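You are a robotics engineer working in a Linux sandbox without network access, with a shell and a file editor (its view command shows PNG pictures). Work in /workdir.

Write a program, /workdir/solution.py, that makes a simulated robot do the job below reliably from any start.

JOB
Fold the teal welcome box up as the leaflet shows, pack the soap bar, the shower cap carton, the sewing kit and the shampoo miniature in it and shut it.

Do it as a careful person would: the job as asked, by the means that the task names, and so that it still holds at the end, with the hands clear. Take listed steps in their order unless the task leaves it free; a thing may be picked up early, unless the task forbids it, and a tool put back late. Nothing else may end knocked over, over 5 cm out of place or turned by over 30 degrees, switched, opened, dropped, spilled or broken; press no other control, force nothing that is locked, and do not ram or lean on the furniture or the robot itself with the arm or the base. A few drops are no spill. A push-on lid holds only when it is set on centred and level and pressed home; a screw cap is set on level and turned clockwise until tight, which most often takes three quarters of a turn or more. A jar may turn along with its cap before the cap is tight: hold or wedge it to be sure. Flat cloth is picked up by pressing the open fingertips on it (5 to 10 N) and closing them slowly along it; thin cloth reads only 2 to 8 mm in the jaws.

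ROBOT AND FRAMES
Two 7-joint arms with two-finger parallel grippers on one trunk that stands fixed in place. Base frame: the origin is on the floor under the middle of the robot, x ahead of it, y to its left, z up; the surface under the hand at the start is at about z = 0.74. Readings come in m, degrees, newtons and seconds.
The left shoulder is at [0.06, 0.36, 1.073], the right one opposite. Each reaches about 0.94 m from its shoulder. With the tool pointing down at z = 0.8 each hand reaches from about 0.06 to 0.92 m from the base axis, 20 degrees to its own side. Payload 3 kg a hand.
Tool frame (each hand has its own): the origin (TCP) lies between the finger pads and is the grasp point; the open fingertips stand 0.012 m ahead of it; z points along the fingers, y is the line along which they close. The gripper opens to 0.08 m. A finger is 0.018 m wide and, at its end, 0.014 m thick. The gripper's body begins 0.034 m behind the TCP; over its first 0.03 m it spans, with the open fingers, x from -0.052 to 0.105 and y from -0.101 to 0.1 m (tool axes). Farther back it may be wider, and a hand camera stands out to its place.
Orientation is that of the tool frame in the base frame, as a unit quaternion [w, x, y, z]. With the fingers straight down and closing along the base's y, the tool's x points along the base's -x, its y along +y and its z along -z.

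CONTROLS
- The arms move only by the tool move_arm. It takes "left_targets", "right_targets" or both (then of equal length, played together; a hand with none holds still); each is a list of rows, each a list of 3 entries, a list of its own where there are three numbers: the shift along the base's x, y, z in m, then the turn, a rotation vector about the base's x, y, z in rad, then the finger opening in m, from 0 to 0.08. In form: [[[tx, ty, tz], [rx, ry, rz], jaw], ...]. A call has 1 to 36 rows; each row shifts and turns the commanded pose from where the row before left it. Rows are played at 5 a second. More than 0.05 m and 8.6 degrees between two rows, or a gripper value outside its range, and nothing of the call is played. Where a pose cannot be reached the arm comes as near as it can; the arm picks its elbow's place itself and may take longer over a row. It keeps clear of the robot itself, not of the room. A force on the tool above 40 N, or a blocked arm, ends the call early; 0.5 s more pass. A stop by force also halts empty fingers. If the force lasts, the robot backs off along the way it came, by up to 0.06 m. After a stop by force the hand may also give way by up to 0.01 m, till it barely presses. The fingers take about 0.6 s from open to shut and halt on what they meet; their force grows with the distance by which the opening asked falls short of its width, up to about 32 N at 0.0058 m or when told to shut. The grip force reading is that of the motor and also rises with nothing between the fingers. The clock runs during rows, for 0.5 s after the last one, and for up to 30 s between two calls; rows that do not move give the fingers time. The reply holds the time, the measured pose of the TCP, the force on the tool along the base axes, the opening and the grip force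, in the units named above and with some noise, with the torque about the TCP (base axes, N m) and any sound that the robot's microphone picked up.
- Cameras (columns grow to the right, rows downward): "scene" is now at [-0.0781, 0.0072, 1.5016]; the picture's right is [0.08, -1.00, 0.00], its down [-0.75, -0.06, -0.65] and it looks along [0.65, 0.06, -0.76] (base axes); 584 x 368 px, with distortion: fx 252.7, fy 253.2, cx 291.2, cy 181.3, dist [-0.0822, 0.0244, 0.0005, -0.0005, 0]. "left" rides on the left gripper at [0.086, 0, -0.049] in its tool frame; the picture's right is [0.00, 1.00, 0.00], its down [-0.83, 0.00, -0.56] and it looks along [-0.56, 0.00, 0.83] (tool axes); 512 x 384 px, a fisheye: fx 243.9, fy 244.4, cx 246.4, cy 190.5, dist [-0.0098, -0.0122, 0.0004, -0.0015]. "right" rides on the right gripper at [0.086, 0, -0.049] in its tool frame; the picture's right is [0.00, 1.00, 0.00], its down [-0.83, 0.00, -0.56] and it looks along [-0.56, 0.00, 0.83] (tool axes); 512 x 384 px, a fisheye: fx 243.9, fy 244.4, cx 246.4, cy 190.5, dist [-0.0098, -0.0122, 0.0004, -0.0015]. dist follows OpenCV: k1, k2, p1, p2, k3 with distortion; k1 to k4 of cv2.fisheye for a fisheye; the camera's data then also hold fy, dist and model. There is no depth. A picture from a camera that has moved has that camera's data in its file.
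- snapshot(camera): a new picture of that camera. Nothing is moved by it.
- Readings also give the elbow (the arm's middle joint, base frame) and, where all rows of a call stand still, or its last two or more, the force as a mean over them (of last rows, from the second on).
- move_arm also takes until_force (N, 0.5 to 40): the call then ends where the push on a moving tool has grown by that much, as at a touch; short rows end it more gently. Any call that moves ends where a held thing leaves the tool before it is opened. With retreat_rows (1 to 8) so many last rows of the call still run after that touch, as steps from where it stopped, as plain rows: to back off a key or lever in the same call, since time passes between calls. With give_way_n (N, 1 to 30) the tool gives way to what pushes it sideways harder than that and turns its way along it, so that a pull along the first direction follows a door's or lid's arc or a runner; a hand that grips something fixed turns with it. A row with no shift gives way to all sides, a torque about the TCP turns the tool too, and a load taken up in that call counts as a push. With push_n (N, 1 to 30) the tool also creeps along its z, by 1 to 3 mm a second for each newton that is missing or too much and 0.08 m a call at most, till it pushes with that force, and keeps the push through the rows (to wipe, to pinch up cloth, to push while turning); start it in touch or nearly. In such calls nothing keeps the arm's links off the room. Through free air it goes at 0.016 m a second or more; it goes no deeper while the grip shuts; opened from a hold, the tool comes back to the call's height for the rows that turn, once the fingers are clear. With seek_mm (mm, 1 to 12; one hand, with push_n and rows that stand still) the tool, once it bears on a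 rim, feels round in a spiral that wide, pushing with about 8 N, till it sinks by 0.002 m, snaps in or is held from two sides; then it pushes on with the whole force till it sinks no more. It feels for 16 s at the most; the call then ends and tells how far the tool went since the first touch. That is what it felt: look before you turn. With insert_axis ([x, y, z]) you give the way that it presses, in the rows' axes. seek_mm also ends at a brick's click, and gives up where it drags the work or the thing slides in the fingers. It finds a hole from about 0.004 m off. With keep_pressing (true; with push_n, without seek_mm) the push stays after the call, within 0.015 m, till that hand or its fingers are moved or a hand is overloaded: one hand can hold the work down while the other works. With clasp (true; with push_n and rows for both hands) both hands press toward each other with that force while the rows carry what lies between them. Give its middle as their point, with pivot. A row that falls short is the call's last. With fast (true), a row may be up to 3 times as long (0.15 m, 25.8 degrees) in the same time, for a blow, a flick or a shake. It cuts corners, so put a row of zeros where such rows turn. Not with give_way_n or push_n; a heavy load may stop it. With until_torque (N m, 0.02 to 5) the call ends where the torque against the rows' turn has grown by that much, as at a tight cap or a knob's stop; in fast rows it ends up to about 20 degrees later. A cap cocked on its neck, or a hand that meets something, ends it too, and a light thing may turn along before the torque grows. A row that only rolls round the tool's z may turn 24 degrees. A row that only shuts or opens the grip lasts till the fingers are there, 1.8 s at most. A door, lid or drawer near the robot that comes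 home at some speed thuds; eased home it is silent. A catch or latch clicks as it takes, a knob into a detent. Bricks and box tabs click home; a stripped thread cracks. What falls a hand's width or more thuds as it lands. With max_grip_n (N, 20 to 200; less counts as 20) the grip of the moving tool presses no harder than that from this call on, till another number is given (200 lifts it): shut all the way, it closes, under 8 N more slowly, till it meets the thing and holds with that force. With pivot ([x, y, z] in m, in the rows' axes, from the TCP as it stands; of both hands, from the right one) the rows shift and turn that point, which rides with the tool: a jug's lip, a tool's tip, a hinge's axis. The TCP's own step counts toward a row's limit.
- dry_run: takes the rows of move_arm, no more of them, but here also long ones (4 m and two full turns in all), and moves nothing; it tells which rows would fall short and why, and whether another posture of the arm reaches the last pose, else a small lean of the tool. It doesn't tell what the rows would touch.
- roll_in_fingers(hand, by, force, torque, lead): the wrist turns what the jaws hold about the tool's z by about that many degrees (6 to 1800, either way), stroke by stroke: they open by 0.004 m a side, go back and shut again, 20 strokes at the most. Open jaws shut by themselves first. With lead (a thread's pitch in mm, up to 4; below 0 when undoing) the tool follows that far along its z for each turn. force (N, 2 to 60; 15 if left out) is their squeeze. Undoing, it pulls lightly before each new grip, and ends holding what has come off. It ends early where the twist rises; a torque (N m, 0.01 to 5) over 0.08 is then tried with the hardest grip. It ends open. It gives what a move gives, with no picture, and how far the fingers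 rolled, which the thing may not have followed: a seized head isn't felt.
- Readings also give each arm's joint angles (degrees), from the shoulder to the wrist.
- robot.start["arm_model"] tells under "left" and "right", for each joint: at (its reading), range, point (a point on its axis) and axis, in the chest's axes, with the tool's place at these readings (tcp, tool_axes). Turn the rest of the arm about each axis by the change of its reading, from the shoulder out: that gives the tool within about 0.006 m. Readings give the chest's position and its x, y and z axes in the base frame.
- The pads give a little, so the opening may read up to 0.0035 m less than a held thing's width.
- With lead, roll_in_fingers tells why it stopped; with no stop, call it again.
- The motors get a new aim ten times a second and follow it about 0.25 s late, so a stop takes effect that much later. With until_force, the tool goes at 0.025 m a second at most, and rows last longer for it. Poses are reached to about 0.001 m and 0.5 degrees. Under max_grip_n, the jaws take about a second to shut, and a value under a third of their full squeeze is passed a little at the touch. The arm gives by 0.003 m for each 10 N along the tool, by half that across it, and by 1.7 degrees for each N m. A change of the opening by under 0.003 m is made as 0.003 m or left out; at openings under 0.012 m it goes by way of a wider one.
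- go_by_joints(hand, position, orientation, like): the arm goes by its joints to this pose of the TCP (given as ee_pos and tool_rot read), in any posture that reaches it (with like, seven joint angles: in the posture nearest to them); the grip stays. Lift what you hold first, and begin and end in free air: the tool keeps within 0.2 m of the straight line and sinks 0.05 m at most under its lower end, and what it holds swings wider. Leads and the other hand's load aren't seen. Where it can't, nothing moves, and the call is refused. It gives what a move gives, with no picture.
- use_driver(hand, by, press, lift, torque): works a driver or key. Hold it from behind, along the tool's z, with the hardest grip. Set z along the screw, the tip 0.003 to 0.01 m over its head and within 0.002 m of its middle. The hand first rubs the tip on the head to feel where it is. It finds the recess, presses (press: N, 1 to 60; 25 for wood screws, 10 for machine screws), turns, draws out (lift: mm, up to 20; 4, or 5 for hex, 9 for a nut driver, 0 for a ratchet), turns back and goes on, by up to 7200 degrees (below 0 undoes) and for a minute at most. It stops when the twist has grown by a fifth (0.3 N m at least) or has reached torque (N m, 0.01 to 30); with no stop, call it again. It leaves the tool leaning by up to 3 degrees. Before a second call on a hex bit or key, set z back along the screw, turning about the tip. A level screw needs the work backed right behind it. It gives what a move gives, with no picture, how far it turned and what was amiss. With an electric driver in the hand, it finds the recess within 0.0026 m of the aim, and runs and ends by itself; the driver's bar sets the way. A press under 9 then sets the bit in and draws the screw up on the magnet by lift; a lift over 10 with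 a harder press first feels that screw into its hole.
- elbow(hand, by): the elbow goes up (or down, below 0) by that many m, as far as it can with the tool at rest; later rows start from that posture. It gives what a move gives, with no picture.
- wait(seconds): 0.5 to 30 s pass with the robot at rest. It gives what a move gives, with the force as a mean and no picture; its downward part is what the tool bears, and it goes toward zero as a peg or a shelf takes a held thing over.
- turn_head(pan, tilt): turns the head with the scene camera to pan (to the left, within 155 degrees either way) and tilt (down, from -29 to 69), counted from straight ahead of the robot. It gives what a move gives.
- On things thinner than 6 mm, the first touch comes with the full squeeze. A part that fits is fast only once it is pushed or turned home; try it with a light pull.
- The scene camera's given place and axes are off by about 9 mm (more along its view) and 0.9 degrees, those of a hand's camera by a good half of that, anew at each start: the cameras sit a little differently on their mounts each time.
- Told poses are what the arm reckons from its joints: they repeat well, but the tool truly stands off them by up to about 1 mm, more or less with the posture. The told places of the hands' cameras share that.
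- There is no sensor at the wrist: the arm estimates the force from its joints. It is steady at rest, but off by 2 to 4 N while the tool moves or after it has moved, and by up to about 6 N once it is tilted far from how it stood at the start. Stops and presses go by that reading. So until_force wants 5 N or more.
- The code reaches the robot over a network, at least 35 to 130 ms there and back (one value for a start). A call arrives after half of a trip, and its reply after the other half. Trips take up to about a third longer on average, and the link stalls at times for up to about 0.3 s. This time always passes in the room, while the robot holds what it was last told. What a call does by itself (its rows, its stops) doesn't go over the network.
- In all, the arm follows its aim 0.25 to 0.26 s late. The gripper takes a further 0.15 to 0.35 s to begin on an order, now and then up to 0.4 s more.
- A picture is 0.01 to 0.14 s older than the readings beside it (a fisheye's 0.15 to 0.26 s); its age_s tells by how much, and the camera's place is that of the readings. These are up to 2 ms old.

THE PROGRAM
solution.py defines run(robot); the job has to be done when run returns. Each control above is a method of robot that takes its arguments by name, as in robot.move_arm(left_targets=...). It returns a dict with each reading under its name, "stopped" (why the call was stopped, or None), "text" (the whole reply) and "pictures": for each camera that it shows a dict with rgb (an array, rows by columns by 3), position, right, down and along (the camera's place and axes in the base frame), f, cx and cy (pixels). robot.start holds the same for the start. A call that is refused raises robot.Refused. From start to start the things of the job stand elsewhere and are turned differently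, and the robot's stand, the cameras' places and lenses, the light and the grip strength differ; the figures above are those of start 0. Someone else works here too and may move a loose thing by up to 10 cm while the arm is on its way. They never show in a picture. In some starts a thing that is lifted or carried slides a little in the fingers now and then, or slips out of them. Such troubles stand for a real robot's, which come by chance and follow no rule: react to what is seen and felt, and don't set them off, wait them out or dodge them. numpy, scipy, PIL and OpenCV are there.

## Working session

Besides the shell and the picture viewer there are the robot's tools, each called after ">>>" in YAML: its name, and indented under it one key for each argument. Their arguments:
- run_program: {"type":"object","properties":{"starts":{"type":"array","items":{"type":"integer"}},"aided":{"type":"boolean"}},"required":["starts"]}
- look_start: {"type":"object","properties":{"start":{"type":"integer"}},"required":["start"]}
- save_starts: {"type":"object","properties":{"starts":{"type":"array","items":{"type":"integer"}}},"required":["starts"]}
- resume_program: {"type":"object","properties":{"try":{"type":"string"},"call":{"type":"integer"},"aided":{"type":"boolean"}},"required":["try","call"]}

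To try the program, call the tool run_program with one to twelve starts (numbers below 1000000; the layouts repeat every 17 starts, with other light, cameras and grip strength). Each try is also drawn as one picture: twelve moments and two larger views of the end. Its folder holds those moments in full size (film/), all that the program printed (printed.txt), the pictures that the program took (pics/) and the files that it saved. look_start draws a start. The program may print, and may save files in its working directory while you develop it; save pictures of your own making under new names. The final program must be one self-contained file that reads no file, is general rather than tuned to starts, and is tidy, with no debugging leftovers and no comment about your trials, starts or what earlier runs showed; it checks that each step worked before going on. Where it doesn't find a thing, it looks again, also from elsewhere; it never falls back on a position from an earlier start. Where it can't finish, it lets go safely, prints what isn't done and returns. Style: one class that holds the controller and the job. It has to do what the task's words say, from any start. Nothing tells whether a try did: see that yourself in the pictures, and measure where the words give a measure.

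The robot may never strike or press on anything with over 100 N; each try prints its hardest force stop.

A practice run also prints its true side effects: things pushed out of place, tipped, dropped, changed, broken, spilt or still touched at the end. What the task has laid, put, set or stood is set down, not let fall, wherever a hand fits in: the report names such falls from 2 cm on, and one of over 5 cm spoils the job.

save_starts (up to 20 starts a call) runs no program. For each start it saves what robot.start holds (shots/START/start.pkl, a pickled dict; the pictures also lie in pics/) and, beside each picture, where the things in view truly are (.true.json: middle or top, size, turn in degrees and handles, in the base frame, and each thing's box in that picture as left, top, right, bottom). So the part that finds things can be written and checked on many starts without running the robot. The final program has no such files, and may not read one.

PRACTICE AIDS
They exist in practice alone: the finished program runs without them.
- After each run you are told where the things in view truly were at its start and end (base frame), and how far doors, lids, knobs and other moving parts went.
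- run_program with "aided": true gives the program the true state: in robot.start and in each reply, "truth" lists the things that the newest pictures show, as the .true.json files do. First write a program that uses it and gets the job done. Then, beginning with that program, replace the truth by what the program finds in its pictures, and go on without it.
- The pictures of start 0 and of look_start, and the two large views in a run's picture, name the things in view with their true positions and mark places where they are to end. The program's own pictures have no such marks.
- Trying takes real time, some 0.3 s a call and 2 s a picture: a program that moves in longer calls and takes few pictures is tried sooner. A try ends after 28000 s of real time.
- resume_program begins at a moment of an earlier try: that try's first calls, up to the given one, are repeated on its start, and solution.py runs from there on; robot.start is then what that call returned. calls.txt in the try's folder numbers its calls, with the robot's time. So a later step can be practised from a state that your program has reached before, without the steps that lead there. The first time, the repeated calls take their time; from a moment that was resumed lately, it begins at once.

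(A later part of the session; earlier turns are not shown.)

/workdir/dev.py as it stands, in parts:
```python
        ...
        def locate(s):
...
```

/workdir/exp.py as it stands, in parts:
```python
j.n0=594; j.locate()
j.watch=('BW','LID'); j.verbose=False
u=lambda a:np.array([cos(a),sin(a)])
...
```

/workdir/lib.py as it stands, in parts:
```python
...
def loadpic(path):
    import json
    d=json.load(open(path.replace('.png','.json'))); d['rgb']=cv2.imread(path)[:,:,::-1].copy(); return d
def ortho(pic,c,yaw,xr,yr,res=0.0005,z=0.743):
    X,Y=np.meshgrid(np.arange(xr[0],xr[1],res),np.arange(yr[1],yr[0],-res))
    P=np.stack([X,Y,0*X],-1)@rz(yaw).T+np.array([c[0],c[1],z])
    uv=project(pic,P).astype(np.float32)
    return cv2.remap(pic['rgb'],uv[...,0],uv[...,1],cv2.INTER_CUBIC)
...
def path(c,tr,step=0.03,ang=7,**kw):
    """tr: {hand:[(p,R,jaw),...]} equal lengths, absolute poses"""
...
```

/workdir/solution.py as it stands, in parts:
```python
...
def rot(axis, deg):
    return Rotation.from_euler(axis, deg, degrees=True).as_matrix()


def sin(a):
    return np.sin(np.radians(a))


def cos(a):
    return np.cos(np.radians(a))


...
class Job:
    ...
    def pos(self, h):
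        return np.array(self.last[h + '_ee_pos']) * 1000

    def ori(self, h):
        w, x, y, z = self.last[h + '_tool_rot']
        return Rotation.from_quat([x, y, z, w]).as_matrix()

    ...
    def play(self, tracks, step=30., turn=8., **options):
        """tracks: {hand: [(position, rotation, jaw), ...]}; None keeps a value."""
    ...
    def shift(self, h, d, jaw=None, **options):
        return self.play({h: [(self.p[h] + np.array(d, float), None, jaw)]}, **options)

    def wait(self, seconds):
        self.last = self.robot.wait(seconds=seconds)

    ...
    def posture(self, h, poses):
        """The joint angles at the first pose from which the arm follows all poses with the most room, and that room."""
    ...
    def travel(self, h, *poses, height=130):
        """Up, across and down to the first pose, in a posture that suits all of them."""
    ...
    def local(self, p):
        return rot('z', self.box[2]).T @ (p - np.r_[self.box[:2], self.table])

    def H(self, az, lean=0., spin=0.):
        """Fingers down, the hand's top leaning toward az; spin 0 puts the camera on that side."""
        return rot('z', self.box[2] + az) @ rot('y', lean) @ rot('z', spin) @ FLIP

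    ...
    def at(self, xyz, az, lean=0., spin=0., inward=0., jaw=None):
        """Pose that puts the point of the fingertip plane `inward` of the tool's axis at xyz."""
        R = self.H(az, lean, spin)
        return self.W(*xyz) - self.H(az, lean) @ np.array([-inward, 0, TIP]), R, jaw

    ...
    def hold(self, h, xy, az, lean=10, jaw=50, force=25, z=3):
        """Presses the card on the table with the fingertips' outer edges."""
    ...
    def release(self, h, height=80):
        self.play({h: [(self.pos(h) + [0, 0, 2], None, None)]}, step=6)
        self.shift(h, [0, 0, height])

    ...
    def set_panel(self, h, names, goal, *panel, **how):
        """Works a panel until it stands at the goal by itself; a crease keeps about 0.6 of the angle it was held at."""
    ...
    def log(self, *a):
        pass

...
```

View /workdir/start0/pics/000_scene.png

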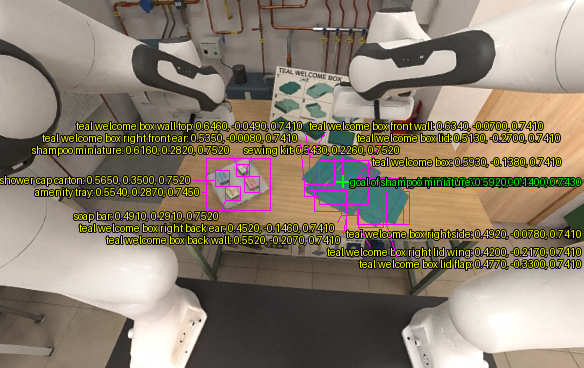

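```bash
cd /workdir && python -c "
import json
T=json.load(open('shots/9/pics/000_scene.true.json')) if __import__('os').path.exists('shots/9/pics/000_scene.true.json') else None
import glob
print(glob.glob('shots/9/*'),glob.glob('shots/9/pics/*'))
for t in (T if isinstance(T,list) else T.get('things',T)): print(t)
" | cut -c1-420; cat runs/071_start9/printed.txt | tail -30 | cut -c1-300; ls runs | tail -30; du -sh runs
```

```text
['shots/9/start.pkl', 'shots/9/pics'] ['shots/9/pics/000_scene.png', 'shots/9/pics/000_left.json', 'shots/9/pics/000_left.png', 'shots/9/pics/000_scene.json', 'shots/9/pics/000_scene.true.json', 'shots/9/pics/000_right.true.json', 'shots/9/pics/000_right.png', 'shots/9/pics/000_left.true.json', 'shots/9/pics/000_right.json']
{'name': 'teal welcome box', 'centre': [0.556, -0.142, 0.741], 'size': [0.193, 0.118, 0.003], 'yaw': -161.0, 'tilt': 0, 'foot_top_z': [0.74, 0.743], 'box': [324, 176, 376, 224]}
{'name': 'soap bar', 'centre': [0.689, 0.364, 0.752], 'size': [0.054, 0.037, 0.017], 'yaw': -16.0, 'tilt': 0, 'foot_top_z': [0.744, 0.761], 'box': [211, 158, 225, 171]}
{'name': 'teal welcome box inside', 'top': [0.556, -0.143, 0.743], 'size': [0.166, 0.081], 'yaw': -161.0}
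{'name': 'shower cap carton', 'centre': [0.778, 0.333, 0.752], 'size': [0.06, 0.036, 0.017], 'yaw': -25.0, 'tilt': 0, 'foot_top_z': [0.744, 0.761], 'box': [222, 143, 238, 157]}
{'name': 'sewing kit', 'centre': [0.662, 0.285, 0.752], 'size': [0.056, 0.036, 0.016], 'yaw': -23.0, 'tilt': 0, 'foot_top_z': [0.744, 0.76], 'box': [228, 163, 244, 178]}
{'name': 'shampoo miniature', 'centre': [0.748, 0.254, 0.752], 'size': [0.064, 0.032, 0.017], 'yaw': -14.0, 'tilt': 0, 'foot_top_z': [0.744, 0.761], 'box': [242, 149, 253, 162]}
{'name': 'teal welcome box back wall', 'centre': [0.582, -0.217, 0.741], 'moves': 'turns', 'axis': [-0.94, -0.33, 0.0], 'pivot': [0.575, -0.197, 0.741], 'now': -0.0, 'shut_open': [90.0, 0.0], 'box': [353, 173, 387, 216]}
{'name': 'teal welcome box left side', 'centre': [0.666, -0.103, 0.741], 'moves': 'turns', 'axis': [0.33, -0.94, 0.0], 'pivot': [0.647, -0.11, 0.741], 'now': 0.0, 'shut_open': [90.0, 0.0], 'box': [322, 168, 352, 182]}
{'name': 'teal welcome box front wall', 'centre': [0.53, -0.066, 0.741], 'moves': 'turns', 'axis': [0.94, 0.33, 0.0], 'pivot': [0.536, -0.086, 0.741], 'now': -0.0, 'shut_open': [90.0, 0.0], 'box': [313, 182, 343, 227]}
{'name': 'teal welcome box left back ear', 'centre': [0.692, -0.178, 0.741], 'handles': [[0.69, -0.197, 0.741]], 'moves': 'turns', 'axis': [-0.94, -0.33, 0.0], 'pivot': [0.685, -0.156, 0.741], 'now': 0.0, 'shut_open': [90.0, 0.0], 'box': [348, 167, 363, 176]}
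{'name': 'teal welcome box lid', 'centre': [0.606, -0.287, 0.741], 'moves': 'turns', 'axis': [-0.94, -0.33, 0.0], 'pivot': [0.589, -0.236, 0.741], 'now': -0.0, 'shut_open': [90.0, 0.0], 'box': [364, 169, 414, 212]}
{'name': 'teal welcome box right side', 'centre': [0.445, -0.18, 0.741], 'moves': 'turns', 'axis': [-0.33, 0.94, 0.0], 'pivot': [0.465, -0.173, 0.741], 'now': 0.0, 'shut_open': [90.0, 0.0], 'box': [344, 216, 381, 234]}
{'name': 'teal welcome box right back ear', 'centre': [0.471, -0.255, 0.741], 'handles': [[0.481, -0.269, 0.741]], 'moves': 'turns', 'axis': [-0.94, -0.33, 0.0], 'pivot': [0.463, -0.233, 0.741], 'now': 0.0, 'shut_open': [90.0, 0.0], 'box': [376, 213, 392, 225]}
{'name': 'teal welcome box wall top', 'centre': [0.522, -0.044, 0.741], 'moves': 'turns', 'axis': [0.94, 0.33, 0.0], 'pivot': [0.523, -0.047, 0.741], 'now': 0.0, 'shut_open': [90.0, 0.0], 'box': [312, 185, 331, 227]}
{'name': 'teal welcome box left lid wing', 'centre': [0.708, -0.255, 0.741], 'handles': [[0.721, -0.26, 0.741]], 'moves': 'turns', 'axis': [0.33, -0.94, 0.0], 'pivot': [0.693, -0.257, 0.741], 'now': 0.0, 'shut_open': [90.0, 0.0], 'box': [365, 165, 386, 174]}
{'name': 'teal welcome box left front ear', 'centre': [0.64, -0.026, 0.741], 'handles': [[0.625, -0.011, 0.741]], 'moves': 'turns', 'axis': [0.94, 0.33, 0.0], 'pivot': [0.649, -0.05, 0.741], 'now': -0.0, 'shut_open': [90.0, 0.0], 'box': [309, 174, 324, 185]}
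042_start9
043_start9
044_start9
045_start9
046_start9
047_start9
048_start9
049_start9
050_start9
051_start9
052_start9
053_start9
054_start9
055_start9
056_start9
057_start9
058_start9
059_start9
060_start9
061_start9
062_start9
063_start9
064_start9
065_start9
066_start9
067_start9
068_start9
069_start9
070_start9
071_start9
768M	runs
```

```bash
cd /workdir && cp exp.py exp_lid1.py && python - <<'E'
s=open('exp.py').read()
s=s.replace("j.n0=594; j.locate()\n","""j.n0=440; j.locate(); j.shift('left',[-50,200,0])
j.watch=('lw','rw','FLAP')
for n,sg in (('right lid wing',1),('left lid wing',-1)): j.set_panel('right',[n],92,np.array([sg*92.5,165]),90-90*sg,32.2,push=8)
j.set_panel('right',['lid flap'],94,np.array([0,208.4]),90,31.6,push=8)
""")
s=s.replace("j.watch=('BW','LID'); j.verbose=False","j.watch=('BW','LID','FLAP'); j.verbose=False")
open('exp.py','w').write(s)
E
python fake.py
```

```text
Trouble('the right lid wing could not be folded') [('<module>', 3), ('set_panel', 320)] ['10', '10']
end #574 0.0
```

>>> resume_program:
  try: "067_start9"
  call: 440
  aided: true

```text
start 9: the program ran to its end; ended at 1067 s after 239 calls; force stops 3, the hardest at 53 N; side effects: welcome box lid is still touched; picture: runs/072_start9/film.png
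truly, at the start (base frame, m): teal welcome box middle [0.556, -0.142, 0.741], turned -161.0 degrees; soap bar middle [0.689, 0.364, 0.752], turned -16.0 degrees; teal welcome box inside top [0.556, -0.143, 0.743], turned -161.0 degrees; shower cap carton middle [0.778, 0.333, 0.752], turned -25.0 degrees; sewing kit middle [0.662, 0.285, 0.752], turned -23.0 degrees; shampoo miniature middle [0.748, 0.254, 0.752], turned -14.0 degrees; teal welcome box back wall middle [0.582, -0.217, 0.741], turned to -0.0 degrees (shut 90.0, open 0.0); teal welcome box left side middle [0.666, -0.103, 0.741], turned to 0.0 degrees (shut 90.0, open 0.0); teal welcome box front wall middle [0.53, -0.066, 0.741], turned to -0.0 degrees (shut 90.0, open 0.0); teal welcome box left back ear middle [0.692, -0.178, 0.741], turned to 0.0 degrees (shut 90.0, open 0.0); teal welcome box lid middle [0.606, -0.287, 0.741], turned to -0.0 degrees (shut 90.0, open 0.0); teal welcome box right side middle [0.445, -0.18, 0.741], turned to 0.0 degrees (shut 90.0, open 0.0); teal welcome box right back ear middle [0.471, -0.255, 0.741], turned to 0.0 degrees (shut 90.0, open 0.0); teal welcome box wall top middle [0.522, -0.044, 0.741], turned to 0.0 degrees (shut 90.0, open 0.0); teal welcome box left lid wing middle [0.708, -0.255, 0.741], turned to 0.0 degrees (shut 90.0, open 0.0); teal welcome box left front ear middle [0.64, -0.026, 0.741], turned to -0.0 degrees (shut 90.0, open 0.0)
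truly, at the end (base frame, m): teal welcome box middle [0.514, -0.096, 0.741], turned -161.0 degrees; soap bar middle [0.689, 0.364, 0.752], turned -16.0 degrees; teal welcome box inside top [0.515, -0.098, 0.743], turned -161.0 degrees; shower cap carton middle [0.778, 0.333, 0.752], turned -25.0 degrees; sewing kit middle [0.662, 0.285, 0.752], turned -23.0 degrees; shampoo miniature middle [0.748, 0.254, 0.752], turned -14.0 degrees; teal welcome box lid flap middle [0.528, -0.136, 0.876], turned to 94.9 degrees (shut 90.0, open 0.0); teal welcome box lid middle [0.536, -0.162, 0.829], turned to 45.4 degrees (shut 90.0, open 0.0); teal welcome box wall top middle [0.496, -0.043, 0.782], turned to 94.5 degrees (shut 90.0, open 0.0); teal welcome box front wall middle [0.495, -0.04, 0.762], turned to 89.3 degrees (shut 90.0, open 0.0); teal welcome box left lid wing middle [0.617, -0.119, 0.828], turned to 95.3 degrees (shut 90.0, open 0.0); teal welcome box right lid wing middle [0.445, -0.177, 0.828], turned to 94.0 degrees (shut 90.0, open 0.0); teal welcome box back wall middle [0.537, -0.163, 0.759], turned to 57.2 degrees (shut 90.0, open 0.0); teal welcome box left back ear middle [0.602, -0.127, 0.762], turned to 87.0 degrees (shut 90.0, open 0.0); teal welcome box right back ear middle [0.463, -0.174, 0.762], turned to 87.0 degrees (shut 90.0, open 0.0); teal welcome box right side middle [0.423, -0.127, 0.762], turned to 89.8 degrees (shut 90.0, open 0.0)
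truly, parts that move: teal welcome box back wall turns from 90 (shut) to 0 (open) degrees: -0 at the start, -0 to 90.6 on the way, 57.2 at the end; teal welcome box left side turns from 90 (shut) to 0 (open) degrees: 0 at the start, 0 to 91.4 on the way, 89.8 at the end; teal welcome box front wall turns from 90 (shut) to 0 (open) degrees: -0 at the start, -0 to 90.7 on the way, 89.3 at the end; teal welcome box left back ear turns from 90 (shut) to 0 (open) degrees: 0 at the start, 0 to 90.1 on the way, 87 at the end; teal welcome box lid turns from 90 (shut) to 0 (open) degrees: -0 at the start, -0.4 to 72.9 on the way, 45.4 at the end; teal welcome box right side turns from 90 (shut) to 0 (open) degrees: 0 at the start, 0 to 91.4 on the way, 89.8 at the end; teal welcome box right back ear turns from 90 (shut) to 0 (open) degrees: 0 at the start, 0 to 90.1 on the way, 87 at the end; teal welcome box wall top turns from 90 (shut) to 0 (open) degrees: 0 at the start, 0 to 94.5 on the way, 94.5 at the end
```

```bash
cd /workdir && cat log.txt | cut -c1-200 | tail -60
```

```text
#441 locate | 542,-194,742,-160,0 LS=91 RS=91 lbe=83 rbe=83 FW=89 WT=80 IW=99 ?
#443 locate | 542,-194,742,-160,0  ?
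#463 lifted 12 11 10 9 8 7 6 13 R [ 84.8 164.9  11. ] F[ 8.   1.6 23.4] w56.7 g13 | 547,-192,742,-160,0 rw=30 ?
#467 locate | 544,-194,742,-160,0 rw=13 ?
#485 lifted 7 5 4 2 10 8 R [ 76.9 167.2   8.5] F[ 6.9  1.8 15. ] w70.4 g8 | 551,-193,742,-160,0 rw=36 ?
#491 over R [ 49.9 167.2   9.7] F[ 3.1 -0.7 14.6] w19.8 g0 | 552,-192,742,-160,0 rw=158 ?
#494 locate | 548,-192,742,-160,0 rw=94 ?
#495 locate | 548,-192,742,-160,0  ?
#515 lifted 9 8 8 6 6 14 13 10 R [-89.6 165.4  11.2] F[-7.6  0.6 22.3] w56.7 g10 | 547,-193,742,-161,0 lw=32 ?
#519 locate | 547,-192,742,-161,0 lw=14 ?
#535 lifted 2 8 6 4 3 1 R [-81.2 164.9   8.3] F[-6.6  0.1 14.3] w71.9 g1 | 544,-193,742,-161,0 lw=37 ?
#541 over R [-53.7 164.6   9.2] F[-3.   1.5 16. ] w20.8 g0 | 542,-194,742,-161,0 lw=160 ?
#544 locate | 544,-194,742,-161,0 lw=95 ?
#545 locate | 544,-194,742,-161,0  ?
the edge slipped off the pad ['9', '7', '6', '6', '12', '0']
#563 locate | 542,-188,742,-161,0 FLAP=4 ?
#584 lifted 7 6 6 5 15 13 12 10 9 R [ -0.6 204.6  11. ] F[-2.8  7.9 20. ] w55.8 g9 | 541,-185,742,-161,0 FLAP=36 ?
#588 locate | 541,-184,742,-161,0 FLAP=16 ?
#603 lifted 6 4 2 6 5 R [ -1.6 196.4   7.5] F[ 1.8  5.  14.7] w72.8 g5 | 541,-181,742,-161,0 FLAP=37 ?
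#609 over R [ -1.7 170.4   7.9] F[ 1.5  6.  15.9] w24.2 g0 | 540,-180,742,-161,0 FLAP=160 ?
#612 locate | 540,-181,742,-161,0 FLAP=96 ?
{1: np.float64(29.951419950481345), -1: np.float64(29.97270887409044)}
#624 hold L [  0.3 -47.1  49.3] F[ 2.  -1.5 18.2] w69.8 g0 | 540,-181,741,-161,0 FW=91 WT=83 IW=96 ?
#625 locate | 540,-181,741,-161,0  ?
#630 clamp R [-87.5 165.3  20.9] F[-1.4  0.6 -1.6] w2.5 g18 | 540,-181,741,-161,0 WT=84 IW=95 lw=105 ?
#632 up R [-87.3 130.7  81.7] F[-1.5  6.8 -1.6] w2.5 g19 | 540,-181,743,-161,1 LS=90 RS=90 lbe=84 WT=86 IW=93 BW=27 LID=13 ?
#636 open R [-87.3 157.6  41.9] F[-0.2  1.8 -2.3] w24.5 g0 | 540,-180,741,-161,0 BW=9 LID=-0 lw=95 ?
#638 locate | 540,-180,741,-161,0  ?BW
#640 locate | 540,-180,741,-161,0 lfe=90 ?
#646 under R [ -0.7 211.2  17.2] F[-0.5  2.4 -0.6] w70.1 g0 | 540,-180,741,-161,0 BW=11 ?
#648 B R [ -0.2 190.3  60.1] F[-1.3  0.2 -2. ] w70.1 g0 | 540,-180,742,-161,0 BW=24 LID=7 ?
#650 B R [  0.6 133.9 109.4] F[ 0.2  0.3 -3. ] w70.1 g0 | 540,-180,743,-161,1 rbe=86 BW=50 LID=12 ?
#652 B R [  0.8  71.9 127.4] F[ 0.3 -0.3 -0.3] w70.1 g0 | 540,-180,742,-161,0 rbe=89 BW=81 LID=10 ?
#654 L 36 R [  0.   13.6 111.2] F[ 1.2 -0.2 -0.1] w70.1 g0 | 540,-180,742,-161,0 rbe=90 BW=91 LID=35 ?
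#656 L 44 R [  0.8   3.6 103.6] F[-1.6 -0.7  0.8] w70.1 g0 | 540,-180,742,-161,0 LID=43 ?
#658 L 52 R [ 0.4 -3.9 95.2] F[1.5 2.1 1.2] w70.1 g0 | 540,-180,742,-161,0 lbe=90 LID=51 ?
#662 free R [-0.1 -4.1 95.3] F[0.2 1.2 1.7] w70.1 g0 | 540,-178,741,-161,0 FW=89 ?
#664 L 68 R [  0.5 -16.4  75.1] F[-1.  -0.8 -0.4] w70.1 g0 | 538,-176,741,-161,0 LID=66 ?
#666 L 80 R [ -0.4 -19.9  68.1] F[ 5.5  5.4 24.4] w70.1 g0 | 539,-175,741,-161,0 WT=88 IW=91 LID=72 ?
   ! #667 stopped in row 4 (right hand): the force on the tool passed its limit at 46 N (the readings are from after the stop); the commanded pose is now the measured one
#668 L 90 R [ -1.7 -19.5  68.5] F[-2.8 -0.3  2.8] w70.1 g0 | 539,-175,741,-161,0 WT=94 IW=85 ?
   ! #669 stopped in row 6 (right hand): the force on the tool passed its limit at 53 N (the readings are from after the stop); the commanded pose is now the measured one
#670 L 93 R [ -2.7 -19.4  68.5] F[-2.4  2.3  4.2] w70.1 g0 | 541,-174,741,-161,0  ?
   ! #671 stopped in row 6 (right hand): the force on the tool passed its limit at 49 N (the readings are from after the stop); the commanded pose is now the measured one
#672 L 95 R [ -4.1 -19.3  68.6] F[-0.4  2.   4.7] w70.1 g0 | 542,-174,741,-161,0 WT=94 IW=84 ?
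#675 off R [ -3.6 -19.3  79.3] F[-1.2  1.2 -1.1] w70.1 g0 | 539,-170,741,-161,0 LID=66 ?
#677 off R [ -3.1 -19.5 139.8] F[-1.3  1.4 -1.4] w70.1 g0 | 514,-96,741,-161,0 lbe=87 rbe=87 BW=57 LID=45 ?
#679 off R [ -3.3 -19.6 139.7] F[-1.2  1.6 -1.5] w70.1 g0 | 514,-96,741,-161,0  ?
end #679 1066.6
```

```bash
cd /workdir
cat > exp.py <<'E'
j.n0=545; j.locate()
j.watch=('FLAP',)
j.set_panel('right',['lid flap'],55,np.array([0,208.4]),90,31.6,push=8)
j.watch=('BW','LID','FLAP')
u=lambda a:np.array([cos(a),sin(a)])
def lid(t,r,d=0):
    l=max(min(t/2,10),t-90); return [59.1,1.5]+40.9*u(t-l)+r*u(t)+d*u(t-90)
h='right'
def clamp(t,f,jaw=None):
    return j.at((0,*(lid(t,108.4)+12*u(t+f))),90,90-t-f,spin,0,jaw)
def push(t,gap=0,lean=37):
    if t<72: return j.at((0,*(lid(t,109.9,1.5+gap)-20*u(72))),90,lean,spin,40,52)
    if t<143: return j.at((0,*lid(t,np.interp(t,[72,100,143],[90,85,56]),1.5)),90,lean,spin,40,52)
    return j.at((0,*lid(t,42,1.5)),90,lean,spin,26,52)
def tuck(l,f,s=19,gap=0):
    return j.at((0,*(lid(90+l,108.4)+s*u(90+l+f)+1.5*u(l+f)+gap*u(135))),-90,45,0,8.7,50)
rooms={}
for spin in (90,-90): rooms[spin]=j.posture(h,[clamp(0,75),clamp(65,62),push(30),push(90),push(160)])[1]
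print(rooms); spin=max(rooms,key=rooms.get)
j.travel(h,j.at((0,215,120),90,15,spin,0,40))
j.hold('left',(0,-56),-90,lean=45,jaw=50,force=20,z=45); j.log('hold','left')
j.locate()
j.travel(h,clamp(0,75,40),clamp(65,62),push(30),push(90),push(160))
j.play({h:[(None,None,0)]},max_grip_n=20); j.log('clamp',h)
j.play({h:[clamp(t,75-t/5) for t in range(5,66,5)]}); j.log('up',h); j.wait(8)
j.play({h:[clamp(t,62) for t in range(60,29,-5)]})
j.play({h:[(None,None,52)]}); j.log('open',h)
j.shift(h,j.ori(h)@[0,0,-35]); j.locate()
p,R,_=push(30); back=rot('z',j.box[2])@[0,25,0]
j.play({h:[(p+back+[0,0,80],R,52),(p+back,R,52),push(30)]}); j.log('behind',h)
for ts in (range(34,71,4),range(74,101,4),range(104,131,4),(134,138,142),(145,148)):
    j.play({h:[push(t) for t in ts]}); j.log('T %d'%ts[-1])
j.release('left',0); j.shift('left',j.H(-90,70)@[0,0,-50]); j.log('free',h)
j.play({h:[push(t) for t in (152,156,158)]}); j.log('T 158',h)
j.play({'left':[(j.p['left']+[0,0,25],None,None),tuck(66,58,gap=25),tuck(66,58,gap=4)]},step=10); j.log('near')
for fs in ((58,66,74),(82,90),(98,104),(110,)):
    j.play({'left':[tuck(66,f) for f in fs]}); j.log('F %d'%fs[-1])
E
python fake.py; sed -i 's/^j.set_panel/#&/' exp.py; python fake.py; head -3 log.txt; grep -n "posture\|{" log.txt; sed -i 's/^#j.set_panel/j.set_panel/' exp.py
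```

```text
Trouble('the lid flap could not be folded') [('<module>', 3), ('set_panel', 320)] ['10', '10']
end #678 0.0
#604 F 110 L [  0.  -48.9  61.5] F[ 0.  0. 25.] w50.0 g10 R [ 0.  41.5 43.9] F[ 0.  0. 25.] w52.0 g10 | 510,-190,741,170,0  ?
end #604 0.0
#546 locate | 510,-190,741,170,0 LS=30 RS=30 lfe=30 rfe=30 lbe=30 rbe=30 FW=30 WT=30 IW=30 BW=30 LID=30 lw=30 rw=30 FLAP=30 ?
{90: np.float64(10.559387447648561), -90: np.float64(22.552128325072175)}
#562 hold L [  0.  -49.8  57.1] F[ 0.  0. 25.] w50.0 g10 | 510,-190,741,170,0  ?
2:{90: np.float64(10.559387447648561), -90: np.float64(22.552128325072175)}
```

>>> resume_program:
  try: "072_start9"
  call: 545
  aided: true

```text
start 9: the program ran to its end; ended at 1010 s after 107 calls; force stops 0; side effects: welcome box back is still touched; welcome box lid is still touched; welcome box flap is still touched; picture: runs/073_start9/film.png
truly, at the start (base frame, m): teal welcome box middle [0.556, -0.142, 0.741], turned -161.0 degrees; soap bar middle [0.689, 0.364, 0.752], turned -16.0 degrees; teal welcome box inside top [0.556, -0.143, 0.743], turned -161.0 degrees; shower cap carton middle [0.778, 0.333, 0.752], turned -25.0 degrees; sewing kit middle [0.662, 0.285, 0.752], turned -23.0 degrees; shampoo miniature middle [0.748, 0.254, 0.752], turned -14.0 degrees; teal welcome box back wall middle [0.582, -0.217, 0.741], turned to -0.0 degrees (shut 90.0, open 0.0); teal welcome box left side middle [0.666, -0.103, 0.741], turned to 0.0 degrees (shut 90.0, open 0.0); teal welcome box front wall middle [0.53, -0.066, 0.741], turned to -0.0 degrees (shut 90.0, open 0.0); teal welcome box left back ear middle [0.692, -0.178, 0.741], turned to 0.0 degrees (shut 90.0, open 0.0); teal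 welcome box lid middle [0.606, -0.287, 0.741], turned to -0.0 degrees (shut 90.0, open 0.0); teal welcome box right side middle [0.445, -0.18, 0.741], turned to 0.0 degrees (shut 90.0, open 0.0); teal welcome box right back ear middle [0.471, -0.255, 0.741], turned to 0.0 degrees (shut 90.0, open 0.0); teal welcome box wall top middle [0.522, -0.044, 0.741], turned to 0.0 degrees (shut 90.0, open 0.0); teal welcome box left lid wing middle [0.708, -0.255, 0.741], turned to 0.0 degrees (shut 90.0, open 0.0); teal welcome box left front ear middle [0.64, -0.026, 0.741], turned to -0.0 degrees (shut 90.0, open 0.0)
truly, at the end (base frame, m): teal welcome box middle [0.542, -0.178, 0.741], turned -161.0 degrees; sewing kit middle [0.662, 0.285, 0.752], turned -23.0 degrees; shampoo miniature middle [0.748, 0.254, 0.752], turned -14.0 degrees; teal welcome box lid flap middle [0.528, -0.137, 0.807], turned to 89.2 degrees (shut 90.0, open 0.0); teal welcome box wall top middle [0.524, -0.125, 0.783], turned to 84.3 degrees (shut 90.0, open 0.0); teal welcome box back wall middle [0.562, -0.236, 0.762], turned to 84.1 degrees (shut 90.0, open 0.0); teal welcome box lid middle [0.546, -0.19, 0.802], turned to 74.3 degrees (shut 90.0, open 0.0); teal welcome box front wall middle [0.523, -0.122, 0.762], turned to 89.3 degrees (shut 90.0, open 0.0); teal welcome box right back ear middle [0.491, -0.254, 0.762], turned to 89.1 degrees (shut 90.0, open 0.0); teal welcome box left lid wing middle [0.63, -0.153, 0.789], turned to 94.8 degrees (shut 90.0, open 0.0); teal welcome box right lid wing middle [0.458, -0.212, 0.789], turned to 93.9 degrees (shut 90.0, open 0.0); teal welcome box right side middle [0.451, -0.209, 0.762], turned to 89.6 degrees (shut 90.0, open 0.0)
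truly, parts that move: teal welcome box back wall turns from 90 (shut) to 0 (open) degrees: -0 at the start, -0 to 90.6 on the way, 84.1 at the end; teal welcome box left side turns from 90 (shut) to 0 (open) degrees: 0 at the start, 0 to 91.4 on the way, 89.6 at the end; teal welcome box front wall turns from 90 (shut) to 0 (open) degrees: -0 at the start, -0 to 90.6 on the way, 89.3 at the end; teal welcome box left back ear turns from 90 (shut) to 0 (open) degrees: 0 at the start, 0 to 90 on the way, 89.1 at the end; teal welcome box lid turns from 90 (shut) to 0 (open) degrees: -0 at the start, -0 to 74.3 on the way, 74.3 at the end; teal welcome box right side turns from 90 (shut) to 0 (open) degrees: 0 at the start, 0 to 91.4 on the way, 89.6 at the end; teal welcome box right back ear turns from 90 (shut) to 0 (open) degrees: 0 at the start, 0 to 90 on the way, 89.1 at the end; teal welcome box wall top turns from 90 (shut) to 0 (open) degrees: 0 at the start, 0 to 84.3 on the way, 84.3 at the end
```

```bash
cd /workdir && cat log.txt | cut -c1-220 | tail -60
```

```text
#546 locate | 546,-193,742,-161,0 LS=91 lbe=83 rbe=83 WT=80 IW=99 lw=95 rw=94 ?
#547 locate | 546,-193,742,-161,0  ?
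#567 lifted 8 7 7 6 14 13 12 11 R [ -0.4 204.7  10.7] F[ 0.3  7.8 21.3] w56.1 g11 | 545,-188,742,-161,0 RS=91 FLAP=29 ?
#571 locate | 545,-188,742,-161,0 FW=89 FLAP=12 ?
#587 lifted 2 8 7 4 3 9 R [ -0.5 196.1   9. ] F[-1.3  4.4 14.2] w71.3 g9 | 544,-184,742,-161,0 FLAP=36 ?
#593 over R [ -0.1 180.5  17.4] F[ 0.5  2.7 12.4] w49.0 g0 | 544,-182,742,-162,0 FLAP=95 ?
#596 locate | 541,-176,742,-161,0 FLAP=55 ?
{90: np.float64(14.759508858762274), -90: np.float64(29.821792535312696)}
#608 hold L [ -0.5 -48.8  50.3] F[ 0.8 -2.8 18.1] w49.9 g0 | 541,-176,741,-161,0 FW=91 ?
#609 locate | 541,-176,741,-161,0  ?
#614 clamp R [  0.  211.5  13.9] F[ 1.4  0.6 -1.9] w2.8 g18 | 542,-177,742,-161,0 FW=89 WT=82 IW=97 LID=2 FLAP=73 ?
#616 up R [  0.1 122.1 142.9] F[-1.5  3.9 -0.9] w2.8 g19 | 542,-177,743,-161,1 LS=90 RS=90 WT=84 IW=95 BW=51 LID=15 FLAP=60 ?
#620 open R [  0.4 191.2  82.1] F[-1.9 -0.4 -0.8] w51.5 g0 | 542,-177,742,-161,0 BW=25 LID=3 FLAP=55 ?
#622 locate | 542,-177,742,-161,0  ?BW
#624 locate | 542,-177,742,-161,0 rfe=90 ?
#626 behind R [  0.2 219.3  25.6] F[ 0.9  0.8 -0.5] w51.5 g0 | 542,-177,742,-161,0 FLAP=58 ?BW
#628 T 70 L [ -0.3 -50.2  50.1] F[-0.9  1.  17.3] w49.9 g0 R [  0.4 144.7  96.1] F[-1.   2.  -1.8] w51.5 g0 | 542,-177,742,-161,1 BW=58 LID=11 FLAP=55 ?
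#630 T 98 L [ -0.3 -50.   50.1] F[-1.   1.6 17. ] w49.9 g0 R [  0.4  82.7 103.8] F[ 0.5  0.8 -1.2] w51.5 g0 | 542,-177,742,-161,0 BW=87 ?
#632 T 128 L [ -0.4 -50.   50.2] F[-0.8  0.9 17.9] w49.9 g0 R [ 0.3 51.7 72.4] F[-0.4  1.7  1.6] w51.8 g0 | 542,-177,741,-161,0 lbe=90 rbe=90 BW=91 LID=36 ?
#634 T 142 L [ -0.4 -50.   50.2] F[-1.6  1.5 16.9] w49.9 g0 R [-0.1 46.7 54.9] F[ 0.6 -1.9  2.5] w52.1 g1 | 542,-177,741,-161,0 LID=51 ?
#636 T 148 L [ -0.4 -50.   50.2] F[-1.2  1.1 17.4] w49.9 g0 R [-0.1 45.4 51.8] F[ 1.2 -0.1  1.8] w51.8 g2 | 542,-177,741,-161,0 LID=55 ?
#640 free R [-0.2 45.6 51.3] F[1.1 1.2 0.5] w51.8 g1 | 542,-177,741,-161,0  ?
#642 T 158 R [-0.1 42.1 45.1] F[0.8 1.6 1.4] w51.8 g0 | 542,-177,741,-161,0 LID=65 ?
#644 near L [  0.6 -65.7  73.1] F[-1.6 -0.2  0.9] w49.9 g0 R [-0.1 42.1 44.8] F[-0.2  1.2  1.3] w51.8 g1 | 542,-177,741,-161,0 FLAP=57 ?
#646 F 74 L [  0.4 -60.2  67.4] F[-1.3 -0.4  1.6] w49.9 g0 R [ 0.  42.6 44.5] F[-0.2  2.6  0.8] w51.5 g0 | 542,-177,741,-161,0 LID=67 FLAP=68 ?
#648 F 90 L [  0.1 -56.5  64.5] F[-0.5 -3.4  2.1] w49.9 g0 R [-0.1 43.  44.9] F[-0.2  4.   0.2] w51.5 g0 | 542,-177,741,-161,0 BW=88 LID=70 FLAP=78 ?
#650 F 104 L [  0.2 -52.2  61.8] F[-0.3 -3.8  2.2] w49.9 g0 R [-0.3 43.4 45. ] F[-0.4  4.9  0.6] w51.5 g0 | 542,-178,741,-161,0 lbe=89 rbe=89 BW=84 LID=74 FLAP=85 ?
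#652 F 110 L [  0.2 -50.2  62.4] F[-1.  -3.3  2.7] w49.9 g0 R [-0.4 43.3 44.8] F[-0.5  4.5  0.4] w51.8 g1 | 542,-178,741,-161,0 FLAP=89 ?
end #652 1009.5
```

```bash
cd /workdir && cp exp.py exp_lid2.py && python - <<'E'
s=open('exp.py').read()
head=s[:s.index("rooms={}")].replace("j.n0=545; j.locate()","j.n0=652; j.box=np.array([541,-176,-161.]); spin=-90").replace("j.set_panel('right',['lid flap'],55,np.array([0,208.4]),90,31.6,push=8)\n","")
s=head+"""
j.locate(); j.jaw['right']=52; j.jaw['left']=50
B=rz=rot('z',j.box[2])
j.shift('left',B@[0,5,0],step=2); j.log('in')
def pivot(lean,z=27): return j.at((0,61.6,z),90,lean,spin,-26,52)
print(j.local(j.pos('right')+j.ori('right')@[0,0,11.7]),j.local(pivot(37)[0]+pivot(37)[1]@[0,0,11.7]))
p=j.p['left']
j.play({'right':[pivot(35),pivot(33)],'left':[(p+B@[0,-0.5,-3],None,None),(p+B@[0,-1,-5],None,None)]}); j.log('down')
j.play({'right':[pivot(31),pivot(29)]}); j.log('down')
j.play({'right':[pivot(27),pivot(25)]}); j.log('down')
j.shift('left',B@[0,-10,0],step=2); j.log('left off')
j.shift('left',B@[0,-60,50])
for ls in ((22,20),(18,16),(14,),(12,),(10,)):
    j.play({'right':[pivot(l) for l in ls]}); j.log('P %d'%ls[-1],h)
j.wait(3)
j.shift(h,B@[0,0,8],step=2); j.log('off',h)
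j.shift(h,B@[0,5,8],step=2); j.log('off',h)
j.shift(h,B@[0,30,80],step=5); j.log('off',h); j.wait(10); j.log('off',h); j.wait(30); j.log('off',h)
"""
open('exp.py','w').write(s)
E
python fake.py
```

```text
#685 off R [  0.   71.  127.5] F[ 0.  0. 25.] w52.0 g10 | 510,-190,741,170,0  ?
end #685 0.0
```

>>> resume_program:
  try: "073_start9"
  call: 652
  aided: true

```text
start 9: the program ran to its end; ended at 1075 s after 33 calls; force stops 0; side effects: none; picture: runs/074_start9/film.png
truly, at the start (base frame, m): teal welcome box middle [0.556, -0.142, 0.741], turned -161.0 degrees; soap bar middle [0.689, 0.364, 0.752], turned -16.0 degrees; teal welcome box inside top [0.556, -0.143, 0.743], turned -161.0 degrees; shower cap carton middle [0.778, 0.333, 0.752], turned -25.0 degrees; sewing kit middle [0.662, 0.285, 0.752], turned -23.0 degrees; shampoo miniature middle [0.748, 0.254, 0.752], turned -14.0 degrees; teal welcome box back wall middle [0.582, -0.217, 0.741], turned to -0.0 degrees (shut 90.0, open 0.0); teal welcome box left side middle [0.666, -0.103, 0.741], turned to 0.0 degrees (shut 90.0, open 0.0); teal welcome box front wall middle [0.53, -0.066, 0.741], turned to -0.0 degrees (shut 90.0, open 0.0); teal welcome box left back ear middle [0.692, -0.178, 0.741], turned to 0.0 degrees (shut 90.0, open 0.0); teal welcome box lid middle [0.606, -0.287, 0.741], turned to -0.0 degrees (shut 90.0, open 0.0); teal welcome box right side middle [0.445, -0.18, 0.741], turned to 0.0 degrees (shut 90.0, open 0.0); teal welcome box right back ear middle [0.471, -0.255, 0.741], turned to 0.0 degrees (shut 90.0, open 0.0); teal welcome box wall top middle [0.522, -0.044, 0.741], turned to 0.0 degrees (shut 90.0, open 0.0); teal welcome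 box left lid wing middle [0.708, -0.255, 0.741], turned to 0.0 degrees (shut 90.0, open 0.0); teal welcome box left front ear middle [0.64, -0.026, 0.741], turned to -0.0 degrees (shut 90.0, open 0.0)
truly, at the end (base frame, m): teal welcome box middle [0.54, -0.174, 0.741], turned -161.0 degrees; soap bar middle [0.689, 0.364, 0.752], turned -16.0 degrees; teal welcome box inside top [0.54, -0.175, 0.743], turned -161.0 degrees; shower cap carton middle [0.778, 0.333, 0.752], turned -25.0 degrees; sewing kit middle [0.662, 0.285, 0.752], turned -23.0 degrees; shampoo miniature middle [0.748, 0.254, 0.752], turned -14.0 degrees; teal welcome box wall top middle [0.522, -0.121, 0.783], turned to 84.3 degrees (shut 90.0, open 0.0); teal welcome box front wall middle [0.521, -0.118, 0.762], turned to 89.3 degrees (shut 90.0, open 0.0); teal welcome box inner wall middle [0.523, -0.124, 0.763], turned to 94.6 degrees (shut 90.0, open 0.0); teal welcome box back wall middle [0.559, -0.231, 0.762], turned to 87.2 degrees (shut 90.0, open 0.0); teal welcome box lid flap middle [0.524, -0.129, 0.76], turned to 83.1 degrees (shut 90.0, open 0.0); teal welcome box lid middle [0.542, -0.18, 0.779], turned to 96.3 degrees (shut 90.0, open 0.0); teal welcome box right front ear middle [0.455, -0.144, 0.762], turned to 89.5 degrees (shut 90.0, open 0.0); teal welcome box right back ear middle [0.489, -0.25, 0.762], turned to 89.3 degrees (shut 90.0, open 0.0); teal welcome box left back ear middle [0.627, -0.203, 0.762], turned to 89.3 degrees (shut 90.0, open 0.0); teal welcome box right lid wing middle [0.455, -0.208, 0.764], turned to 92.8 degrees (shut 90.0, open 0.0)
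truly, parts that move: teal welcome box back wall turns from 90 (shut) to 0 (open) degrees: -0 at the start, -0 to 90.6 on the way, 87.2 at the end; teal welcome box left side turns from 90 (shut) to 0 (open) degrees: 0 at the start, 0 to 91.4 on the way, 89.6 at the end; teal welcome box front wall turns from 90 (shut) to 0 (open) degrees: -0 at the start, -0 to 90.6 on the way, 89.3 at the end; teal welcome box left back ear turns from 90 (shut) to 0 (open) degrees: 0 at the start, 0 to 90 on the way, 89.3 at the end; teal welcome box lid turns from 90 (shut) to 0 (open) degrees: -0 at the start, -0 to 96.3 on the way, 96.3 at the end; teal welcome box right side turns from 90 (shut) to 0 (open) degrees: 0 at the start, 0 to 91.3 on the way, 89.9 at the end; teal welcome box right back ear turns from 90 (shut) to 0 (open) degrees: 0 at the start, 0 to 90 on the way, 89.3 at the end; teal welcome box wall top turns from 90 (shut) to 0 (open) degrees: 0 at the start, 0 to 84.3 on the way, 84.3 at the end
```

```bash
cd /workdir && cat log.txt | cut -c1-220 | tail -60
```

```text
#653 locate | 542,-178,741,-161,0 lfe=90 lbe=89 rbe=89 FW=89 WT=84 IW=95 BW=84 LID=74 lw=95 FLAP=89 ?
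#655 in L [ -0.5 -46.8  62. ] F[-0.9 -6.   2.2] w49.9 g0 R [-0.6 43.7 44.8] F[-0.5  7.   0.6] w52.1 g1 | 543,-179,741,-161,0 FLAP=102 ?
[-0.6 43.7 44.8] [-0.  40.8 42.6]
#657 down L [ -0.6 -48.6  56.9] F[-0.8 -7.6  1.1] w49.9 g0 R [-0.8 42.1 42.8] F[0.4 9.  4.4] w51.8 g1 | 543,-179,741,-161,0 LID=78 FLAP=104 ?
#659 down L [ -0.9 -49.4  57.5] F[ -0.7 -10.2   2.7] w49.9 g0 R [-0.2 41.8 41.3] F[0.7 9.4 4.6] w52.4 g2 | 543,-180,741,-161,0 BW=86 LID=82 lw=94 FLAP=91 ?
#661 down L [ -0.9 -50.   55.6] F[ -0.7 -10.5  -0.4] w49.9 g0 R [-0.5 41.4 41.4] F[ 2.2 10.3  8.1] w51.8 g0 | 543,-180,741,-161,0 LID=84 ?
#663 left off L [ -0.6 -56.1  56.7] F[-0.6 -0.1  0.2] w49.9 g0 R [-0.1 36.5 38.9] F[-0.8 -0.2  2.6] w51.8 g1 | 541,-176,741,-161,0 LID=86 ?
#666 P 20 R [ 0.4 35.4 35.6] F[-1.6  0.2  0.6] w51.5 g0 | 540,-175,741,-161,0 BW=87 LID=93 rw=93 FLAP=86 ?
#668 P 16 R [ 0.1 35.3 34.2] F[-1.   2.3  3.4] w51.5 g0 | 540,-175,741,-161,0 LID=96 FLAP=84 ?
#670 P 14 R [ 0.1 35.1 34.7] F[-1.1  3.7  5.1] w51.5 g0 | 540,-175,741,-161,0  ?
#672 P 12 R [ 0.  35.2 35.2] F[2.5 3.6 8.6] w51.5 g0 | 540,-175,741,-161,0  ?
#674 P 10 R [-0.3 35.3 36.2] F[3.3 4.3 9.8] w51.5 g0 | 540,-174,741,-161,0  ?
#677 off R [ 1.1 34.2 37.9] F[-0.1 -0.5 -1.9] w51.5 g0 | 540,-174,741,-161,0  ?
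#679 off R [ 0.7 38.9 46.2] F[-1.2 -0.3 -2.8] w51.5 g0 | 540,-174,741,-161,0  ?
#681 off R [  1.6  69.7 125.9] F[-0.1 -0.5 -1. ] w51.5 g0 | 540,-174,741,-161,0  ?
#683 off R [  1.4  69.4 125.9] F[-0.1 -0.4 -0.8] w51.5 g0 | 540,-174,741,-161,0  ?
#685 off R [  1.5  69.4 125.9] F[-0.3 -0.6 -0.9] w51.5 g0 | 540,-174,741,-161,0  ?
end #685 1074.7
```

```bash
cd /workdir && cp exp.py exp_lid3.py
ls runs/074_start9/film | tail -5; python -c "
from PIL import Image
im=Image.open('runs/074_start9/film.png'); print(im.size)"
```

```text
07_1021s.png
08_1027s.png
09_1029s.png
10_1044s.png
11_1075s.png
(1280, 1000)
```

View /workdir/runs/074_start9/film.png

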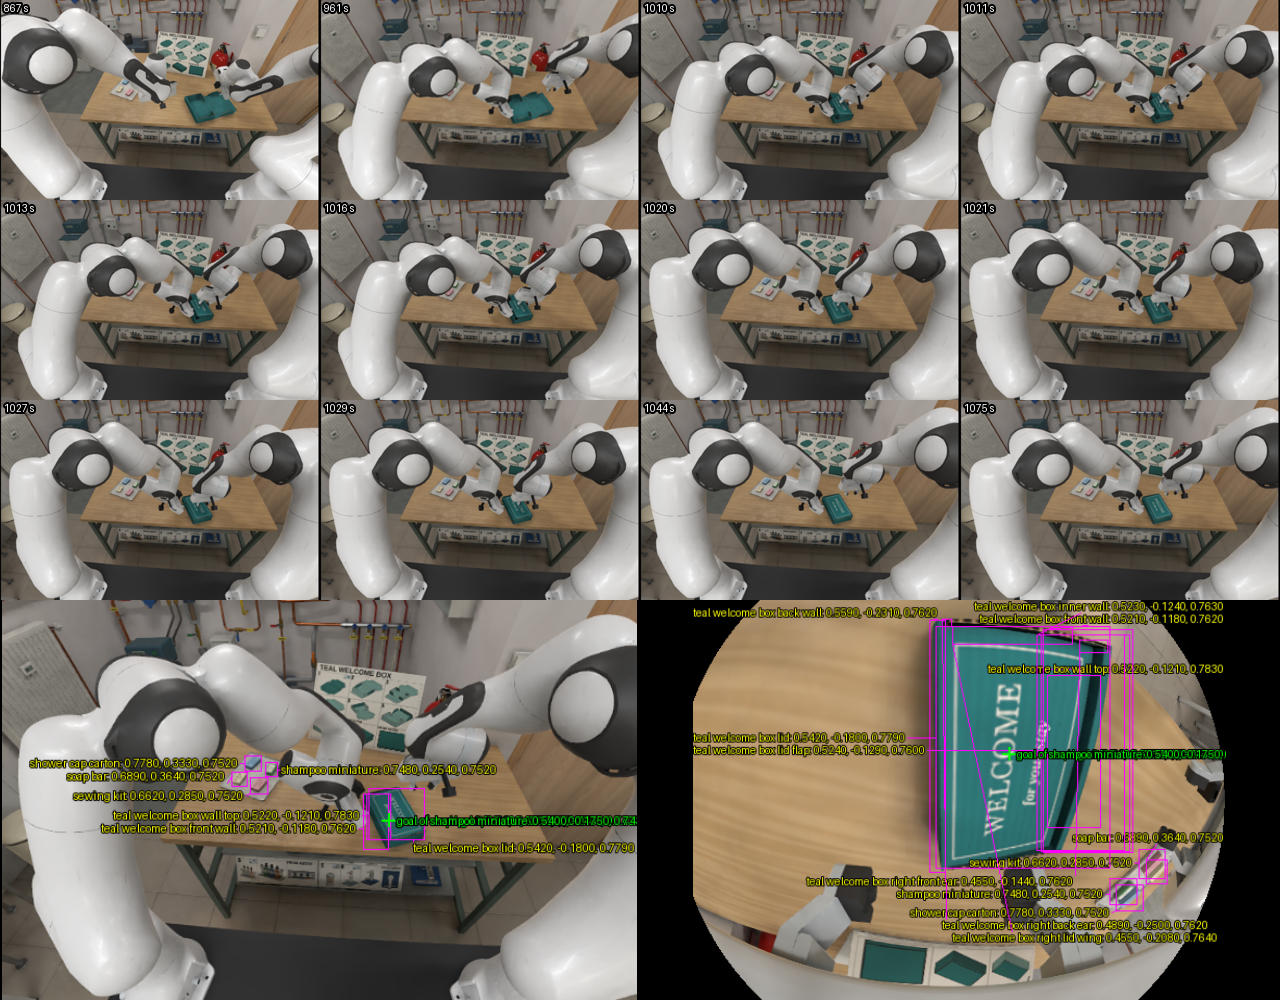

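```bash
cd /workdir && cat tile.py lay.py | head -50; ls runs/074_start9/pics | head -8; ls runs/074_start9/pics | wc -l; nproc; python - <<'E'
import cv2,numpy as np,lib
T=[]
for i in range(17):
    p=lib.loadpic(f'shots/{i}/pics/000_scene.png')
    o=lib.ortho(p,(0.6,0.0),-90,(-0.75,0.75),(-0.4,0.5),res=0.004,z=0.741)[:,:,::-1].copy()
    cv2.putText(o,str(i),(3,14),0,0.5,(0,255,255),1); T.append(o)
T+=[T[0]*0]*3
cv2.imwrite('/tmp/a.png',np.vstack([np.hstack(T[k:k+4]) for k in range(0,20,4)]))
E
```

```text
import sys,cv2,numpy as np
# tile.py out cols scale x0,y0,x1,y1 files...
out,cols,sc,box=sys.argv[1],int(sys.argv[2]),float(sys.argv[3]),sys.argv[4]
ims=[]
for f in sys.argv[5:]:
    im=cv2.imread(f)
    if box!='-': x0,y0,x1,y1=map(int,box.split(',')); im=im[y0:y1,x0:x1]
    im=cv2.resize(im,None,fx=sc,fy=sc,interpolation=cv2.INTER_CUBIC); cv2.putText(im,f.split('/')[-1][:-4],(3,14),0,0.45,(0,255,255),1); ims.append(im)
H=max(i.shape[0] for i in ims);W=max(i.shape[1] for i in ims)
ims=[cv2.copyMakeBorder(i,0,H-i.shape[0],0,W-i.shape[1],0) for i in ims]
while len(ims)%cols: ims.append(ims[0]*0)
cv2.imwrite(out,np.vstack([np.hstack(ims[i:i+cols]) for i in range(0,len(ims),cols)]))
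import json,glob,numpy as np,cv2
from lib import rz
half=[(0,-146),(36,-146),(36,-149.2),(71,-149.2),(71,-146),(90,-146),(93,-107),(96.5,-100),(100.3,-100),(100.3,-109.5),(125.5,-109.5),(135.5,-89.5),(135.5,-56),(137.7,-56),(137.7,56),(135.5,56),(135.5,103.3),(100.3,103.3),(93,106.5),(100,108.5),(111.5,119),(124.7,141.5),(124.7,188),(93.5,201),(87,209),(75,240),(0,240)]
OUT=np.array(half+[(-x,y) for x,y in half[::-1]])
def things(i):
    T={}
    for f in sorted(glob.glob(f'shots/{i}/pics/*.true.json')):
        for t in json.load(open(f))['things']: T[t['name']]=t
    return T
if __name__=='__main__':
  tiles=[]
  for i in range(17):
    T=things(i); im=np.full((260,420,3),255,np.uint8)
    def poly(P,c): cv2.polylines(im,[np.int32(np.c_[(560-P[:,1])/3,(1000-P[:,0])/3])],True,c,1)
    b=T['teal welcome box']; poly(OUT@rz(b['yaw'])[:2,:2].T+np.array(b['centre'][:2])*1000,(128,128,0))
    for n,t in T.items():
        if 'size' in t and 'centre' in t:
            s=np.array(t['size'][:2])*500; poly(np.array([(1,1),(1,-1),(-1,-1),(-1,1)])*s@rz(t['yaw'])[:2,:2].T+np.array(t['centre'][:2])*1000,(0,0,200))
    poly(OUT@rz(170)[:2,:2].T+np.array([520,-200]),(190,190,190))
    cv2.putText(im,str(i),(5,20),0,0.6,(0,0,0),1); cv2.rectangle(im,(0,0),(419,259),(0,0,0))
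    print(i,[ (n,t['centre'][:2],t['yaw']) for n,t in T.items() if n in('amenity tray',) or 'leaf' in n], [n for n in T if 'teal' not in n and n not in('amenity tray','soap bar','sewing kit','shampoo miniature','shower cap carton') and 'leaf' not in n])
    tiles.append(im)
  tiles+=[tiles[0]*0+255]*3
  cv2.imwrite('/tmp/lay.png',np.vstack([np.hstack(tiles[r*4:r*4+4]) for r in range(5)]))
716_scene.json
716_scene.png
717_scene.json
717_scene.png
719_scene.json
719_scene.png
721_scene.json
721_scene.png
34
2
```

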